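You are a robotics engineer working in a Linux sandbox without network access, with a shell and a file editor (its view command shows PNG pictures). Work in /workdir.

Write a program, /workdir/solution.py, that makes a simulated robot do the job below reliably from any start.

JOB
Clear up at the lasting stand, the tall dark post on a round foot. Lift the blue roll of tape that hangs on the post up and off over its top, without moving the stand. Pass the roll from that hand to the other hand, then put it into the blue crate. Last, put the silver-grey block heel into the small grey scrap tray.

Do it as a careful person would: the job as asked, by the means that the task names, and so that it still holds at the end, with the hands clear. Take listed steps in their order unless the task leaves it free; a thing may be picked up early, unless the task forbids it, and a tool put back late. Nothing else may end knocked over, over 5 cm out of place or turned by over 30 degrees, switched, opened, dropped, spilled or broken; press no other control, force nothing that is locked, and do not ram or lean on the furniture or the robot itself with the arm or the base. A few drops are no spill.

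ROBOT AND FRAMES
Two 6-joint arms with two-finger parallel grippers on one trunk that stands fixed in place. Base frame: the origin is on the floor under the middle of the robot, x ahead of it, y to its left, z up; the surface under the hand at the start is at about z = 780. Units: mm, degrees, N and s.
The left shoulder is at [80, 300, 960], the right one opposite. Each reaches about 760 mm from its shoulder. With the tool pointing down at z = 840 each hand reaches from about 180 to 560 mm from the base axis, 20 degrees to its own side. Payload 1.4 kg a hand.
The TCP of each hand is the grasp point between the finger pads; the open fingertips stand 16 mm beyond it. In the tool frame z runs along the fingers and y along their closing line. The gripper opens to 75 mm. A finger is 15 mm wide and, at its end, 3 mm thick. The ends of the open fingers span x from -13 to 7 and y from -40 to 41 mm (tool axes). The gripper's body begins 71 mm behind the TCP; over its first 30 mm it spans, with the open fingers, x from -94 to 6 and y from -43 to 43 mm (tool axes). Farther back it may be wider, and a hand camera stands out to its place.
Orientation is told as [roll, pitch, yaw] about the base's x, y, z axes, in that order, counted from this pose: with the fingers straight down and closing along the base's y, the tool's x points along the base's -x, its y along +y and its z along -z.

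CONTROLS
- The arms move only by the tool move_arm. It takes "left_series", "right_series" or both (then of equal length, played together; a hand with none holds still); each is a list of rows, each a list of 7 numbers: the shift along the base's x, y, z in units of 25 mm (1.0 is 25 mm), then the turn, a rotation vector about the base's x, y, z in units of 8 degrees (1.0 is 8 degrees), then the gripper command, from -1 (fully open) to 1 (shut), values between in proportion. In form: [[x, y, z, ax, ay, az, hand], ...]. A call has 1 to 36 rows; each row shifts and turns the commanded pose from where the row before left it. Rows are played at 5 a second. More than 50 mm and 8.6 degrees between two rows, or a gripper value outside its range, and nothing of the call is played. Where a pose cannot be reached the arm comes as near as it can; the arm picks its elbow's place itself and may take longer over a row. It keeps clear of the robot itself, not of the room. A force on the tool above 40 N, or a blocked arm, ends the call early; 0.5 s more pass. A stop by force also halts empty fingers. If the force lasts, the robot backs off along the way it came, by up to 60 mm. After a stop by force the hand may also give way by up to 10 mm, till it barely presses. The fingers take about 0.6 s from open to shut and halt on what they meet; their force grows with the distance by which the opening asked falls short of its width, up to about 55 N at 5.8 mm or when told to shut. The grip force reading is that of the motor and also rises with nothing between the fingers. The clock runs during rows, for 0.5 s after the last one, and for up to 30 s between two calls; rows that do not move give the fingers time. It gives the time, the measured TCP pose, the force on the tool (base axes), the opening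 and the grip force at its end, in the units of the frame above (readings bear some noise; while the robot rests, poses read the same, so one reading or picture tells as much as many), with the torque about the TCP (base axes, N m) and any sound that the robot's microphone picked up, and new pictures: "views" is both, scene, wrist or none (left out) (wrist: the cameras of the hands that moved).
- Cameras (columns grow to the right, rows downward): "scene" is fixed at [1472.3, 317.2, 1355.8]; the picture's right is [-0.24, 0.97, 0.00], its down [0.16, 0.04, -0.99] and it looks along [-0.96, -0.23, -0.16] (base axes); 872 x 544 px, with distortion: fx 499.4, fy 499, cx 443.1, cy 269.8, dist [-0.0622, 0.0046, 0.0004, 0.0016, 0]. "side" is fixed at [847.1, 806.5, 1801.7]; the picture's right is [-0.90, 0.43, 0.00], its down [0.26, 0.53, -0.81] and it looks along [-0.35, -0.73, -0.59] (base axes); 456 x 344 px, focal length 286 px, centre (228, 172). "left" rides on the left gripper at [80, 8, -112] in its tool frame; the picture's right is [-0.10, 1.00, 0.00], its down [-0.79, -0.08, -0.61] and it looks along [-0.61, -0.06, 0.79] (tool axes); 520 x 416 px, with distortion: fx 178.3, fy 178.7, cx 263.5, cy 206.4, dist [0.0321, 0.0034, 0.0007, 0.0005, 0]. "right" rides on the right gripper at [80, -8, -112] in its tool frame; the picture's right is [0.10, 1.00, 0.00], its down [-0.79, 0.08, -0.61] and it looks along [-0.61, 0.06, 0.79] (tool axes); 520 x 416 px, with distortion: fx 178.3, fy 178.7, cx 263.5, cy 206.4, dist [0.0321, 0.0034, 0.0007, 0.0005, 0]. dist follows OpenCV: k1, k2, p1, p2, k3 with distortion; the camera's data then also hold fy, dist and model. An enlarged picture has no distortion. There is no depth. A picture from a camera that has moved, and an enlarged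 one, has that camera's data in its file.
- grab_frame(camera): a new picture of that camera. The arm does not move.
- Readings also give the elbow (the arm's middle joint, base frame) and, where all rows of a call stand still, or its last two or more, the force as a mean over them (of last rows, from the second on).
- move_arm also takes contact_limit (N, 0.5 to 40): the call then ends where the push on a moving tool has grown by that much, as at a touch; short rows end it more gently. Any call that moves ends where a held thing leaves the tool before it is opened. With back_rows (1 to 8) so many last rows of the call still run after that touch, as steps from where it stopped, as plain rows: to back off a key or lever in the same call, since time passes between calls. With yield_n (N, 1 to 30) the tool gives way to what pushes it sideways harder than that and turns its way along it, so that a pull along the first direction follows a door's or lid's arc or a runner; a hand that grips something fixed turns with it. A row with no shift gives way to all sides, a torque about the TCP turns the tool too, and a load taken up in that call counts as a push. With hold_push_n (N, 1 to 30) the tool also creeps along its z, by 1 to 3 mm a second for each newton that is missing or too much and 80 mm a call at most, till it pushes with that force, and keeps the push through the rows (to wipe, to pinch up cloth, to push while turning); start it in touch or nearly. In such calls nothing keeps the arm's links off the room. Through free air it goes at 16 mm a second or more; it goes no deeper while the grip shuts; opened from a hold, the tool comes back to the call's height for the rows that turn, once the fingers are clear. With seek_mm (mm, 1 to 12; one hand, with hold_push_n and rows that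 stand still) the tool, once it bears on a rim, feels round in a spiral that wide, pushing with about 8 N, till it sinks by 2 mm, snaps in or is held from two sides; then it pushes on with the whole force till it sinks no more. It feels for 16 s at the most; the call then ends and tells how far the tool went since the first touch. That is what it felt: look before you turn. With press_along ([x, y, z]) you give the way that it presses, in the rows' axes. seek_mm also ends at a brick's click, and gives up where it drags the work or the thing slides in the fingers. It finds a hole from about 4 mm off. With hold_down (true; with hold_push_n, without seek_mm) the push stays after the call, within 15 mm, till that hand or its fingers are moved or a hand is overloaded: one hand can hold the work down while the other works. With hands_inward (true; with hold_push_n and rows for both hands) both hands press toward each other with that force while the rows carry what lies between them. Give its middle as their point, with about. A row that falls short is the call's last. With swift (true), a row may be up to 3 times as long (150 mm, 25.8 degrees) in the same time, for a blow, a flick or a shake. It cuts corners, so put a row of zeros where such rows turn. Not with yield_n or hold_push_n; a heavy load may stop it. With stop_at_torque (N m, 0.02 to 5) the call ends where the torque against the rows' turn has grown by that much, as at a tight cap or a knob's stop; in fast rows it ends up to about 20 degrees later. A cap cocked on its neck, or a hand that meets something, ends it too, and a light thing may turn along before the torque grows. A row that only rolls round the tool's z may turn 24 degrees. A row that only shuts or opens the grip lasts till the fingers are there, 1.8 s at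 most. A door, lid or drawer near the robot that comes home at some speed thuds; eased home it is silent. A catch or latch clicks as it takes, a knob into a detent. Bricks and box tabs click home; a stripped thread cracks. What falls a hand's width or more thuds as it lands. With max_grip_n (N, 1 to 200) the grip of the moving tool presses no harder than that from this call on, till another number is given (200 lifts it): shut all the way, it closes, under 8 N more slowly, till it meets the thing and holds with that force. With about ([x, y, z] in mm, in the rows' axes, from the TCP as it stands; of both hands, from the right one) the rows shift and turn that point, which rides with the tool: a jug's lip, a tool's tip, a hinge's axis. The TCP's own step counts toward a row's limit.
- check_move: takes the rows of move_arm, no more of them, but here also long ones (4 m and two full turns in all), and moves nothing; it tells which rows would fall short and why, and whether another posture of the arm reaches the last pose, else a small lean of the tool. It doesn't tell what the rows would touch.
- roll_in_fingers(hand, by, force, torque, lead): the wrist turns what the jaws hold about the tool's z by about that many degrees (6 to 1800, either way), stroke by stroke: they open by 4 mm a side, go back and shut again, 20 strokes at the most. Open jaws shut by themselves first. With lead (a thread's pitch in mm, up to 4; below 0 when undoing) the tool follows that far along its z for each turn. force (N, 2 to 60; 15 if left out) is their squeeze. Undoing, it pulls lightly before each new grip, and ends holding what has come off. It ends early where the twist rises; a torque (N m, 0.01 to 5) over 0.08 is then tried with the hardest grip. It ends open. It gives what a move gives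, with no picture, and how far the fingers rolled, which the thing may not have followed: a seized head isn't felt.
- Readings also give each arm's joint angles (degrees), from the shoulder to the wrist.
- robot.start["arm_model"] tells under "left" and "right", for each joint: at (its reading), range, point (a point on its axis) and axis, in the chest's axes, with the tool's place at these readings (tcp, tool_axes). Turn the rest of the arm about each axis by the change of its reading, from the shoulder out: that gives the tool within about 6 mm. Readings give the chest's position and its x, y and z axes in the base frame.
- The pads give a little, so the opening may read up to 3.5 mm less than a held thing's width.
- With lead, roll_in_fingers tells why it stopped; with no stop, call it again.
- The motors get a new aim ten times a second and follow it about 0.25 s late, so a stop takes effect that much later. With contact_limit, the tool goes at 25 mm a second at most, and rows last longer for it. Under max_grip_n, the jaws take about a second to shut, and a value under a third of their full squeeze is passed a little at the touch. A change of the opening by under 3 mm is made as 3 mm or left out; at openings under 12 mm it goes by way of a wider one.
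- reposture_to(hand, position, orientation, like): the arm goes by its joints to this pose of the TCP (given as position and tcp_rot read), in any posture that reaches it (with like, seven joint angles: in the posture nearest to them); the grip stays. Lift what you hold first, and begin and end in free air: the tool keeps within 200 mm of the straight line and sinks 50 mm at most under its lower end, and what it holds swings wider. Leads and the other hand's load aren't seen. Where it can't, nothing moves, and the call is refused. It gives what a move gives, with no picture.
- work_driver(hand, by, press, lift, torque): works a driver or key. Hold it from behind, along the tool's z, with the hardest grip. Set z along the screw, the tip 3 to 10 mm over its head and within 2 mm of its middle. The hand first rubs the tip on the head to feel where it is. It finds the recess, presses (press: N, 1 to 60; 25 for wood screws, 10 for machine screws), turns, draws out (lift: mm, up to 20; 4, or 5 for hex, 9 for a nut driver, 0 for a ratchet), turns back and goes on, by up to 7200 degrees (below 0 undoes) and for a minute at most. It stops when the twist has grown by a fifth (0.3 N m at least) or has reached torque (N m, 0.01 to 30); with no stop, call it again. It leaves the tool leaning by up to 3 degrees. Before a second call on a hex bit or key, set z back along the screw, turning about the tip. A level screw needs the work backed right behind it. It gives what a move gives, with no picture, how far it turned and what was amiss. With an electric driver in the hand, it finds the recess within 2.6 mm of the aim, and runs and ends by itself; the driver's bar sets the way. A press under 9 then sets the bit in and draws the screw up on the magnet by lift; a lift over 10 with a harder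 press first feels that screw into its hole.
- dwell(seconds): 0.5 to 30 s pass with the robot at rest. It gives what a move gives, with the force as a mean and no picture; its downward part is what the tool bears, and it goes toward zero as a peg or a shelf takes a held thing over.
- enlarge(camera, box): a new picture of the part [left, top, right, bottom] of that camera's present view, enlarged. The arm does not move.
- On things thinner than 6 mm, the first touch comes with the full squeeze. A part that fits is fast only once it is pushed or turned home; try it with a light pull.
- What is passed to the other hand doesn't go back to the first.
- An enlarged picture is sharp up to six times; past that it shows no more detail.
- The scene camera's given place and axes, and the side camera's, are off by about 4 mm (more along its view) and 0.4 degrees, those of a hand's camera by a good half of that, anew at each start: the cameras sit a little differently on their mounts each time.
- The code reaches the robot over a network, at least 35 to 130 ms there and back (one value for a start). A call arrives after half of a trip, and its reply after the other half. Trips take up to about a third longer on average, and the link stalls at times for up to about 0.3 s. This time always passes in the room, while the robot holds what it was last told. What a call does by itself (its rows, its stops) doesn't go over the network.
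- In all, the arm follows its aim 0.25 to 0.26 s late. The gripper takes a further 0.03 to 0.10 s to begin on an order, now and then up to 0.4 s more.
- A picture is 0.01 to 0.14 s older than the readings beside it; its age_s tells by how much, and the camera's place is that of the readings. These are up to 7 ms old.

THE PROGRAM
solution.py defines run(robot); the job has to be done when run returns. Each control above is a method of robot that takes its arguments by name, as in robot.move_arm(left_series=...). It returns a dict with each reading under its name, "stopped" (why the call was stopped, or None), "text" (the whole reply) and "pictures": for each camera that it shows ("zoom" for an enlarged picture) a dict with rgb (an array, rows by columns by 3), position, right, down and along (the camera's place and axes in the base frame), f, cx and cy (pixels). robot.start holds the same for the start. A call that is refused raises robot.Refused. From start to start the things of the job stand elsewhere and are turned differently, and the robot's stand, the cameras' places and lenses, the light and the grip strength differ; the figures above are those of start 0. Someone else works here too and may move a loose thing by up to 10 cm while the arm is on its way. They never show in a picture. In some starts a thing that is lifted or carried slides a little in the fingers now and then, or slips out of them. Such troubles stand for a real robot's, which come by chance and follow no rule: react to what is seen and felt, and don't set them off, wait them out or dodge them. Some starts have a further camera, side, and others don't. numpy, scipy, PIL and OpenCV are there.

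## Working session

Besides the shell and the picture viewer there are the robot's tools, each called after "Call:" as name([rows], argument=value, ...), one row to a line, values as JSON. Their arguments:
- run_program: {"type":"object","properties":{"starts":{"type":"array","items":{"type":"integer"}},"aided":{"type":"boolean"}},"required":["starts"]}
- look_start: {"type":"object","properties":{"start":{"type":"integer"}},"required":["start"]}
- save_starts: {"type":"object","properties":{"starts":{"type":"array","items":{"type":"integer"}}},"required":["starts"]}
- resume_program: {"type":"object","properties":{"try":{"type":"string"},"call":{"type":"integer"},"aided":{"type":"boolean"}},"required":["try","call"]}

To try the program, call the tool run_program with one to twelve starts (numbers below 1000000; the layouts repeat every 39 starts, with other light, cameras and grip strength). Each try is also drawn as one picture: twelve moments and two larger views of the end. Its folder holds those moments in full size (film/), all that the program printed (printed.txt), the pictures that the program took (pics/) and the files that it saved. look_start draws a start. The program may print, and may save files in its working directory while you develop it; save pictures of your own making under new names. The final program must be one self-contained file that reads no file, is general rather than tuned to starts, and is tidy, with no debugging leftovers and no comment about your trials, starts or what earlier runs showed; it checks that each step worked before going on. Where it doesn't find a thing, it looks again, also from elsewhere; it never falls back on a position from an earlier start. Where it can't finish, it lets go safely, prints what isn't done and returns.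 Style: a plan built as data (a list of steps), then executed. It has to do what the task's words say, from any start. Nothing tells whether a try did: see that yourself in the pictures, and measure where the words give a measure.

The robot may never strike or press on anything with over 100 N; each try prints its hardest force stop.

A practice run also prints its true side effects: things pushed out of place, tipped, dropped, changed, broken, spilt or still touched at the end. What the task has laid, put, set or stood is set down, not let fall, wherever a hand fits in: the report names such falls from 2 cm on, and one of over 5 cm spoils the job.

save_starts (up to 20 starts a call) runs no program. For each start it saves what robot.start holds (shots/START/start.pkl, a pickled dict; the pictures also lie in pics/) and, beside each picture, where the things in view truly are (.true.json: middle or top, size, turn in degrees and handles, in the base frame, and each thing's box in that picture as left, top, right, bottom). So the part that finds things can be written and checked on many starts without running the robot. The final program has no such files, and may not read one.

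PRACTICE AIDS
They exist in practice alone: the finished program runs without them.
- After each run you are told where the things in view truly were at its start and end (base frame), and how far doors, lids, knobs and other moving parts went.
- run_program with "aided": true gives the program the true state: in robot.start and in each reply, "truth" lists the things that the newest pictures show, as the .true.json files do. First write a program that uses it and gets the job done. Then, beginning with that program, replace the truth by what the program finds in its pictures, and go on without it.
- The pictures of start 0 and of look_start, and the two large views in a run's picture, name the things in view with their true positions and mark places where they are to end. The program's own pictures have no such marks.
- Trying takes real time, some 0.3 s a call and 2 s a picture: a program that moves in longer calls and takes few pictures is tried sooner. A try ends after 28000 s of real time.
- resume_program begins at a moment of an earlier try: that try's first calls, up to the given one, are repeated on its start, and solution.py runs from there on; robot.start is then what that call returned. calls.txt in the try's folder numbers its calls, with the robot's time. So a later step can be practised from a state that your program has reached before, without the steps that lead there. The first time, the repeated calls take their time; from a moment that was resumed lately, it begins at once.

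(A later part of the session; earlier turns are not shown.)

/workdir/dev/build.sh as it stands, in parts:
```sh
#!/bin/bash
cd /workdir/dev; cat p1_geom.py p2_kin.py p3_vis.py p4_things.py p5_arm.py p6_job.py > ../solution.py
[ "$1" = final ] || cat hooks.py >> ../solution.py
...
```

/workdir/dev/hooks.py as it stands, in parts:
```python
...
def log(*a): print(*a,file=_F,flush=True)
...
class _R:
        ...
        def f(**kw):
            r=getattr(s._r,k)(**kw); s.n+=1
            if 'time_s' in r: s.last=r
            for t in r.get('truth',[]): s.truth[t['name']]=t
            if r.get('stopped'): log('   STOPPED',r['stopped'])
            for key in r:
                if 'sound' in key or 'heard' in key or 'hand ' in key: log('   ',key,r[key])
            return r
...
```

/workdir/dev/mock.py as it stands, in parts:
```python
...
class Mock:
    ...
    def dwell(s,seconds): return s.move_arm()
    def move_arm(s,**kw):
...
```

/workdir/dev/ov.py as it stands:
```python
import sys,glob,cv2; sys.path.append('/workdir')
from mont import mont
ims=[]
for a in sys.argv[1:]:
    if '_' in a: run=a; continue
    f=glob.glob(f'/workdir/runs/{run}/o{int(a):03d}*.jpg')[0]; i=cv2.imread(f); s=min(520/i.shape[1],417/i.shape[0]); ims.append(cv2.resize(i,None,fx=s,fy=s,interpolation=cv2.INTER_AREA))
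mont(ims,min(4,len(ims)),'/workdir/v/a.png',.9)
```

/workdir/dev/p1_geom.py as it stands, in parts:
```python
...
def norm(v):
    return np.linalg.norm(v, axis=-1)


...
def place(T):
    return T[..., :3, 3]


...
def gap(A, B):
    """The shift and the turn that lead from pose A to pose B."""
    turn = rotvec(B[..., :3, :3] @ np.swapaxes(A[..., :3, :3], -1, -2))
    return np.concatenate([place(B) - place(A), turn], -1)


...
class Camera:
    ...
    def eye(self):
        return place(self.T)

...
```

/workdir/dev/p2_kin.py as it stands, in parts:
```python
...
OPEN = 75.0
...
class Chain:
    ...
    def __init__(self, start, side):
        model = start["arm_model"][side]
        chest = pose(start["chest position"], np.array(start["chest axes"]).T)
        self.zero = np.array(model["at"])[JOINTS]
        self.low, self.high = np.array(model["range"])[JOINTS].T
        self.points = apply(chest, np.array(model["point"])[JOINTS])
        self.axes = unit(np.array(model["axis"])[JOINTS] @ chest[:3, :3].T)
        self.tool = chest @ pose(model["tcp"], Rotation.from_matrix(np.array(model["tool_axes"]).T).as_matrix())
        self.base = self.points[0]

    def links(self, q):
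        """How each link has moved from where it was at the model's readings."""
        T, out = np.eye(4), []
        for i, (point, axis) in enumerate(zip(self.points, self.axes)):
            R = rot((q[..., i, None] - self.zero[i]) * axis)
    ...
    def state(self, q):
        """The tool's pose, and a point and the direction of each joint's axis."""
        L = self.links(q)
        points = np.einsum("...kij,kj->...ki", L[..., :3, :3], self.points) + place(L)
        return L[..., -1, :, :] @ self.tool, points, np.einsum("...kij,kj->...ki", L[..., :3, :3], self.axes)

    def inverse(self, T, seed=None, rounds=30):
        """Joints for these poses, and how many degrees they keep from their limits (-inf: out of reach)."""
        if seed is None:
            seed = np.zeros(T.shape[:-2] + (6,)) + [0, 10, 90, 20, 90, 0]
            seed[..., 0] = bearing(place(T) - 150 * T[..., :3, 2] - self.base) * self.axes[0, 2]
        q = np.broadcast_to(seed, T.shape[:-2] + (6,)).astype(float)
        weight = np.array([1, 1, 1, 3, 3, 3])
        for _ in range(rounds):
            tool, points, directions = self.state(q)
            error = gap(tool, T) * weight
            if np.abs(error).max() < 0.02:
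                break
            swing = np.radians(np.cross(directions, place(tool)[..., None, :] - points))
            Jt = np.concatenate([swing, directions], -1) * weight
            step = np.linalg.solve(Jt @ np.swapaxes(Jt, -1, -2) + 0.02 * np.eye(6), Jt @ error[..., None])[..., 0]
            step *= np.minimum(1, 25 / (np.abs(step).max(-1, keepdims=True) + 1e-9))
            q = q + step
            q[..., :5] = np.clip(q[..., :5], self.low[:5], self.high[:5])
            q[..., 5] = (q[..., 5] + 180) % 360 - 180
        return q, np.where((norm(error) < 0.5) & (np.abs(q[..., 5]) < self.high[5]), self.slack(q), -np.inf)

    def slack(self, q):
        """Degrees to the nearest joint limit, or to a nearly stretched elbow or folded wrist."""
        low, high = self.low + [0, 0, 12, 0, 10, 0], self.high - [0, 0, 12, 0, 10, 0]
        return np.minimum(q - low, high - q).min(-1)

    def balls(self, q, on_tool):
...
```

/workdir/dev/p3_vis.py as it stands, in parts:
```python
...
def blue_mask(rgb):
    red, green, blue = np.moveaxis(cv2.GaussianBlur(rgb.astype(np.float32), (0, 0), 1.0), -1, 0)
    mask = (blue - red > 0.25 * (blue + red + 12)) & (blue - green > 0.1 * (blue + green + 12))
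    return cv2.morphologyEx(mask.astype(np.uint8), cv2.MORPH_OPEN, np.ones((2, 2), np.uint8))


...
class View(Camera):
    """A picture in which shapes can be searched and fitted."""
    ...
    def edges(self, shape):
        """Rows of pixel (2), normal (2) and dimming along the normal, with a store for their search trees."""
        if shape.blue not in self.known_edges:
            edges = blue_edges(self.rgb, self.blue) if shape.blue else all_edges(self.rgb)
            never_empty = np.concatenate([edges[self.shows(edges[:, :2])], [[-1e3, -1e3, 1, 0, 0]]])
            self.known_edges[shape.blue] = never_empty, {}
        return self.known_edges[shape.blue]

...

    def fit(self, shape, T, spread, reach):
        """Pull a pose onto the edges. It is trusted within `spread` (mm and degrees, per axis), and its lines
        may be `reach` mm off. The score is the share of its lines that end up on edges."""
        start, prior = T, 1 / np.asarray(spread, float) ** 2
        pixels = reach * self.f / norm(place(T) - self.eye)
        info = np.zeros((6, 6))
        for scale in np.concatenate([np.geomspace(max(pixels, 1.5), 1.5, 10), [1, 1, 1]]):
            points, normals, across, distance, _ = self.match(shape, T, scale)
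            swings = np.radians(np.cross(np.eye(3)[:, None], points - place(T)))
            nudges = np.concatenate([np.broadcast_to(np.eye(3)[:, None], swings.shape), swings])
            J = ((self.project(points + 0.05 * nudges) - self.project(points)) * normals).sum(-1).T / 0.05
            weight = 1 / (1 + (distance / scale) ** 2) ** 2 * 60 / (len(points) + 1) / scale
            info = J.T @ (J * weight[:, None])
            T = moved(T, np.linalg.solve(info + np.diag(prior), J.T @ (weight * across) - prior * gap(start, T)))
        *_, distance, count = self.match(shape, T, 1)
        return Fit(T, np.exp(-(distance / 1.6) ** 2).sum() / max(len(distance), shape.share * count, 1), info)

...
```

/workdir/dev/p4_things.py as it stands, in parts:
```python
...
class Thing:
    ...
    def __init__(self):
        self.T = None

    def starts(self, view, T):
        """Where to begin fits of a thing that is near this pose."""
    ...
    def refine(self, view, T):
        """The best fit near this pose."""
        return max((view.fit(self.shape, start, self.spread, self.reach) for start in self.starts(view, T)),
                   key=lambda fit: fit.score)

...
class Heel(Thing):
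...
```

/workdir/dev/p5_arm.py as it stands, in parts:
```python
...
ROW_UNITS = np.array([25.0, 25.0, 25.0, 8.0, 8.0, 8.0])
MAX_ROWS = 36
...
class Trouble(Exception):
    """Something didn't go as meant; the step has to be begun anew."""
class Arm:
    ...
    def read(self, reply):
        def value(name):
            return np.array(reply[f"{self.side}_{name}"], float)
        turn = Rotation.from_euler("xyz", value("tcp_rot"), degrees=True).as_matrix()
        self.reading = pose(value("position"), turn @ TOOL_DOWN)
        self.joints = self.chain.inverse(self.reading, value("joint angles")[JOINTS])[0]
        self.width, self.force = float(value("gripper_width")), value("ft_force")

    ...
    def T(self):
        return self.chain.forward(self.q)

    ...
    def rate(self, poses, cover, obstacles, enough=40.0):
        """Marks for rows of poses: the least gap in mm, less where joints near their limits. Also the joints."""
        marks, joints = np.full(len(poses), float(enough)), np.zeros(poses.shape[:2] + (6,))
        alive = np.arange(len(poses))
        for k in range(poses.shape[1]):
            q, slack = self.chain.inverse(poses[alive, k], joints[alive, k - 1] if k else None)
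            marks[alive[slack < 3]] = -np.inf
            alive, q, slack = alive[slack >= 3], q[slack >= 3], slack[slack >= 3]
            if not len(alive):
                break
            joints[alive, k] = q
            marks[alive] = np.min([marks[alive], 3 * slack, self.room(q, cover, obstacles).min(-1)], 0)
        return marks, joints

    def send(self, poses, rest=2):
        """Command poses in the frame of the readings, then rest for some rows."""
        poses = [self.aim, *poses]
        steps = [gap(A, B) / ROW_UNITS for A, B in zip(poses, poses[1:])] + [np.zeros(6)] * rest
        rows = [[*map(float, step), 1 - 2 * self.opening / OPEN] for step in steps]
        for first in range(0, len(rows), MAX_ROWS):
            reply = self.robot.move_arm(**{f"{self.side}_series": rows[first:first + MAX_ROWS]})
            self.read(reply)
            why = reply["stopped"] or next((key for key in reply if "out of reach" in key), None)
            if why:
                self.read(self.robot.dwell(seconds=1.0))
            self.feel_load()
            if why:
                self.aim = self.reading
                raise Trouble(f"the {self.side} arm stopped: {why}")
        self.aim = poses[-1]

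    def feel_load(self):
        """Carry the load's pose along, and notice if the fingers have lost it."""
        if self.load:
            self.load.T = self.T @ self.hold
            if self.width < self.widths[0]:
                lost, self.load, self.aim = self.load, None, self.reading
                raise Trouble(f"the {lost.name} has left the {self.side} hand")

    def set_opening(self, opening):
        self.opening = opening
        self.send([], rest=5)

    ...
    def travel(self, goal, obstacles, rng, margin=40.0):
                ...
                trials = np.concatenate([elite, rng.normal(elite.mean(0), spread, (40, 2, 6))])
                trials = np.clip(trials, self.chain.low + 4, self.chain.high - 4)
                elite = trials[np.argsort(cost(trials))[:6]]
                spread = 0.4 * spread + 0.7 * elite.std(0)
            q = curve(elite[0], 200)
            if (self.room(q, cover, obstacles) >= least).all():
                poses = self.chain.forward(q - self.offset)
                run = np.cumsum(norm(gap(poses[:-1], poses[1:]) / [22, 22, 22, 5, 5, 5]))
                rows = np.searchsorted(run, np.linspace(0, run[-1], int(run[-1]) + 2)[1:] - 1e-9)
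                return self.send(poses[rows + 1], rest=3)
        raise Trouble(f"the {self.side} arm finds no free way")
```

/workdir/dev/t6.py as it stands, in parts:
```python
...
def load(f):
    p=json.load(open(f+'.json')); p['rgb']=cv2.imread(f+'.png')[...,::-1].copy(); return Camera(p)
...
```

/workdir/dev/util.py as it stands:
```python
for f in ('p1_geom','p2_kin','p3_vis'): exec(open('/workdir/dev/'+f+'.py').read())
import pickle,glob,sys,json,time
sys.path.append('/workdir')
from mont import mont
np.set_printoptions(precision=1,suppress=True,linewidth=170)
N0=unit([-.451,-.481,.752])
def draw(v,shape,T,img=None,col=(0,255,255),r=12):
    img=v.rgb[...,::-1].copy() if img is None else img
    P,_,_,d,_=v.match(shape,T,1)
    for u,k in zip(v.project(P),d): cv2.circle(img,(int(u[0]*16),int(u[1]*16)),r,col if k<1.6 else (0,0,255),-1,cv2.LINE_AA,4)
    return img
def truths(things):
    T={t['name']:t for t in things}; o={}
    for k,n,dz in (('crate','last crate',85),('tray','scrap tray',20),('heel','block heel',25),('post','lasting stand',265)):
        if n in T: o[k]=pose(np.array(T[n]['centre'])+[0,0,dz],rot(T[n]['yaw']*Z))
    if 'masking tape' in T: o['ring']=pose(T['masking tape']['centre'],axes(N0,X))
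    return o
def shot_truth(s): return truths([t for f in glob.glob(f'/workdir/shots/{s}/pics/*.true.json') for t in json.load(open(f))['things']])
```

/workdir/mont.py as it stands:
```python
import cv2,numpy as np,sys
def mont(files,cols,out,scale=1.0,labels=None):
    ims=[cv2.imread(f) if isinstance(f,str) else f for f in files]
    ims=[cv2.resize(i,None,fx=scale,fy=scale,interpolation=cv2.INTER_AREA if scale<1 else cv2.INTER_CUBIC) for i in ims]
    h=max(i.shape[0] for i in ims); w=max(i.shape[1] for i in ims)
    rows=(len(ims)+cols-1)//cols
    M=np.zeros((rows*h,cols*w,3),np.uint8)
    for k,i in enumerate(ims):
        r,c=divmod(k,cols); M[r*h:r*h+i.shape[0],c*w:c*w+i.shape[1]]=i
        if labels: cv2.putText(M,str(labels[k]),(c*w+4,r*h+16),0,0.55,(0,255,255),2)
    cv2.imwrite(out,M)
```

```bash
cd /workdir/dev && mkdir -p old1 && cp p*.py old1/ && python3 - <<'E'
import re
def sub(f,a,b):
    s=open(f).read(); assert s.count(a)==1,(f,a,s.count(a)); open(f,'w').write(s.replace(a,b))
# --- reach reserve
sub('p2_kin.py','''        self.base = self.points[0]
''','''        self.base = self.points[0]
        self.bends = np.arange(0.0, 180.0, 5.0)
        points = self.state(np.outer(self.bends, [0, 0, 1, 0, 0, 0]))[1]
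        reaches = norm(points[:, 3] - points[:, 1])
        self.reserves = np.maximum.accumulate(reaches) - reaches  # what each bend of the elbow leaves in hand
''')
sub('p2_kin.py','''        """Degrees to the nearest joint limit, or to a nearly stretched elbow or folded wrist."""
        low, high = self.low + [0, 0, 12, 0, 10, 0], self.high - [0, 0, 12, 0, 10, 0]
        return np.minimum(q - low, high - q).min(-1)
''','''        """About how many mm the tool can go before a joint is at its limit, folded or stretched."""
        margin = np.array([0, 0, 12, 0, 10, 0])
        degrees = np.minimum(q - self.low - margin, self.high - margin - q).min(-1)
        return np.minimum(3 * degrees, np.interp(q[..., 2], self.bends, self.reserves))
''')
sub('p2_kin.py','"""Joints for these poses, and how many degrees they keep from their limits (-inf: out of reach)."""','"""Joints for these poses, and their slack (-inf: out of reach)."""')
sub('p5_arm.py','''            marks[alive[slack < 3]] = -np.inf
            alive, q, slack = alive[slack >= 3], q[slack >= 3], slack[slack >= 3]
''','''            marks[alive[slack < 7]] = -np.inf
            alive, q, slack = alive[slack >= 7], q[slack >= 7], slack[slack >= 7]
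''')
sub('p5_arm.py','np.min([marks[alive], 3 * slack, self','np.min([marks[alive], slack, self')
# --- send
s=open('p5_arm.py').read()
a=s.index('    def send('); b=s.index('    def set_opening')
s=s[:a]+'''    def send(self, poses, rest=2):
        """Command poses in the frame of the readings, then rest for some rows."""
        poses = [self.aim, *poses]
        poses = np.array(poses + poses[-1:] * rest)
        for first in range(0, len(poses) - 1, MAX_ROWS):
            part = poses[first:first + MAX_ROWS + 1]
            rows = [[*map(float, step), 1 - 2 * self.opening / OPEN] for step in gap(part[:-1], part[1:]) / ROW_UNITS]
            reply = self.robot.move_arm(**{f"{self.side}_series": rows})
            why = reply["stopped"] or next((key for key in reply if "out of reach" in key), None)
            self.read(self.robot.dwell(seconds=1.0) if why else reply)
            self.aim = self.reading if why else part[-1]
            self.feel_load()
            if why:
                raise Trouble(f"the {self.side} arm stopped: {why}")

    def feel_load(self):
        """Carry the load's pose along, and notice if the fingers have lost it."""
        thing = self.load
        if thing:
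            thing.T = self.T @ self.hold
            if self.width < self.widths[0]:
                self.load, thing.astray = None, True
                raise Trouble(f"the {thing.name} has left the {self.side} hand")

'''+s[b:]
open('p5_arm.py','w').write(s)
sub('p5_arm.py','''                rows = np.searchsorted(run, np.linspace(0, run[-1], int(run[-1]) + 2)[1:] - 1e-9)
                return self.send(poses[rows + 1], rest=3)
''','''                count = int(run[-1]) + 5
                speeds = np.minimum(np.minimum(np.arange(1, count + 1) / 3, np.arange(count, 0, -1) / 5), 1)
                rows = np.searchsorted(run, run[-1] * np.cumsum(speeds) / speeds.sum() - 1e-9)
                return self.send(poses[rows + 1], rest=2)
''')
# --- fit prior in any frame
sub('p3_vis.py','''    def fit(self, shape, T, spread, reach):
        """Pull a pose onto the edges. It is trusted within `spread` (mm and degrees, per axis), and its lines
        may be `reach` mm off. The score is the share of its lines that end up on edges."""
        start, prior = T, 1 / np.asarray(spread, float) ** 2
''','''    def fit(self, shape, T, spread, reach, frame=np.eye(3)):
        """Pull a pose onto the edges. It is trusted within `spread` (mm and degrees, per axis of `frame`), and
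        its lines may be `reach` mm off. The score is the share of its lines that end up on edges."""
        scaled = np.kron(np.eye(2), frame) / spread
        start, prior = T, scaled @ scaled.T
''')
sub('p3_vis.py','np.linalg.solve(info + np.diag(prior), J.T @ (weight * across) - prior * gap(start, T))','np.linalg.solve(info + prior, J.T @ (weight * across) - prior @ gap(start, T))')
sub('p4_things.py','''        self.T = None

    def starts''','''        self.T, self.astray = None, False  # astray: it has left a hand and not been seen since

    def starts''')
E
cat > t21.py <<'E'
from util import *
exec(open('p4_things.py').read())
def mk(p):
    v=View.__new__(View); v.rgb=p['rgb']; v.height,v.width=v.rgb.shape[:2]; v.T=p['T']; v.K=p['K']; v.dist=p['dist']; v.f=p['f']; v.blue=blue_mask(v.rgb); v.known_edges={}; return v
if __name__=='__main__':
  H=Heel(); R=[]
  for run in sorted(glob.glob('/workdir/runs/01[01]*')):
    P,J=pickle.load(open(run+'/log.pkl','rb'))
    for p in P:
        if 'HEEL' in p['fits'] and p['who'].startswith('sight'):
            v=mk(p); T0,T1,s=p['fits']['HEEL']; o=[]
            for t in (1.5,4,7):
                H.spread=(15,15,10,t,t,15); f=H.refine(v,T0); o.append(f.score)
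            R.append((s,run[-7:],p['n'],p['name'][0],np.round(o,2).tolist(),place(f.T).round(),'%.0f'%np.degrees(np.arccos(f.T[2,2]))))
  R.sort(key=lambda r:r[0])
  for r in R:
    if .33<r[0]<.72: print(*r[1:])
E
OMP_NUM_THREADS=1 python3 t21.py
```

```text
_start5 167 r [0.34, 0.35, 0.35] [646. -93. 832.] 1
start35 92 r [0.34, 0.36, 0.37] [ 565. -112.  831.] 6
_start8 96 r [0.34, 0.35, 0.36] [484. -72. 840.] 7
start35 91 r [0.34, 0.34, 0.36] [ 565. -114.  833.] 6
_start5 99 r [0.34, 0.39, 0.39] [ 333. -394.  835.] 5
start35 93 r [0.35, 0.37, 0.37] [ 565. -185.  844.] 2
_start9 104 r [0.35, 0.36, 0.38] [467.  51. 816.] 6
_start5 138 r [0.35, 0.36, 0.35] [643. -98. 830.] 2
_start5 152 r [0.36, 0.33, 0.31] [648. -90. 830.] 3
_start2 93 r [0.36, 0.4, 0.4] [ 448. -107.  825.] 2
_start8 94 r [0.36, 0.38, 0.39] [484. -70. 838.] 7
_start7 99 r [0.38, 0.41, 0.42] [ 413. -106.  830.] 4
_start1 93 r [0.38, 0.38, 0.38] [ 312. -274.  847.] 2
_start4 91 r [0.38, 0.38, 0.37] [ 418. -121.  837.] 5
_start1 94 r [0.38, 0.36, 0.37] [479. -51. 849.] 9
_start5 166 r [0.39, 0.4, 0.4] [639. -13. 839.] 4
_start6 97 r [0.39, 0.48, 0.4] [ 454. -222.  835.] 1
_start9 182 r [0.39, 0.39, 0.39] [435. 100. 836.] 3
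_start9 142 r [0.39, 0.4, 0.4] [508. 118. 828.] 4
_start9 183 r [0.4, 0.45, 0.46] [503.   2. 846.] 4
_start9 195 r [0.4, 0.39, 0.39] [486.  23. 839.] 4
_start7 98 r [0.4, 0.4, 0.4] [ 468. -119.  819.] 1
_start9 196 r [0.4, 0.45, 0.45] [502. 116. 832.] 6
_start6 98 r [0.43, 0.4, 0.42] [ 480. -212.  868.] 10
_start2 92 r [0.45, 0.45, 0.45] [ 449. -124.  850.] 0
_start9 179 r [0.54, 0.55, 0.55] [505.  99. 833.] 5
_start9 181 r [0.54, 0.55, 0.55] [505.  99. 833.] 5
_start7 97 r [0.55, 0.54, 0.55] [ 338. -206.  861.] 1
_start7 143 r [0.55, 0.55, 0.55] [416. -53. 840.] 1
_start5 148 r [0.55, 0.58, 0.58] [608. -63. 857.] 7
_start7 134 r [0.58, 0.58, 0.58] [416. -52. 841.] 1
_start5 135 r [0.58, 0.79, 0.79] [607. -66. 855.] 7
_start7 144 r [0.58, 0.59, 0.59] [415. -53. 841.] 1
_start9 140 r [0.58, 0.59, 0.6] [505.  98. 834.] 6
_start5 137 r [0.58, 0.79, 0.79] [607. -66. 855.] 7
_start7 141 r [0.59, 0.59, 0.58] [416. -53. 840.] 1
_start5 165 r [0.59, 0.6, 0.6] [608. -61. 857.] 7
_start7 178 r [0.59, 0.59, 0.59] [415. -54. 841.] 1
_start7 136 r [0.59, 0.59, 0.59] [416. -52. 841.] 1
_start7 180 r [0.59, 0.6, 0.6] [415. -54. 841.] 1
_start5 150 r [0.61, 0.62, 0.62] [608. -63. 857.] 7
_start9 193 r [0.62, 0.62, 0.62] [503. 101. 833.] 5
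_start5 163 r [0.62, 0.63, 0.63] [608. -62. 857.] 7
_start1 131 r [0.62, 0.62, 0.62] [537. -44. 838.] 1
_start1 133 r [0.62, 0.62, 0.62] [537. -44. 838.] 1
_start7 181 r [0.63, 0.63, 0.63] [415. -54. 841.] 1
_start9 151 r [0.63, 0.63, 0.64] [502. 100. 833.] 6
_start7 155 r [0.65, 0.65, 0.65] [417. -54. 840.] 1
_start9 147 r [0.66, 0.67, 0.67] [503. 100. 833.] 6
_start9 188 r [0.67, 0.67, 0.67] [503. 101. 833.] 5
start35 129 r [0.69, 0.74, 0.74] [582. -73. 839.] 9
```

```bash
cd /workdir/dev && python3 ov.py 011_start7 97 134 143 011_start9 179 011_start6 97 011_start4 103 104 011_start6 19
```

```text
(no output)
```

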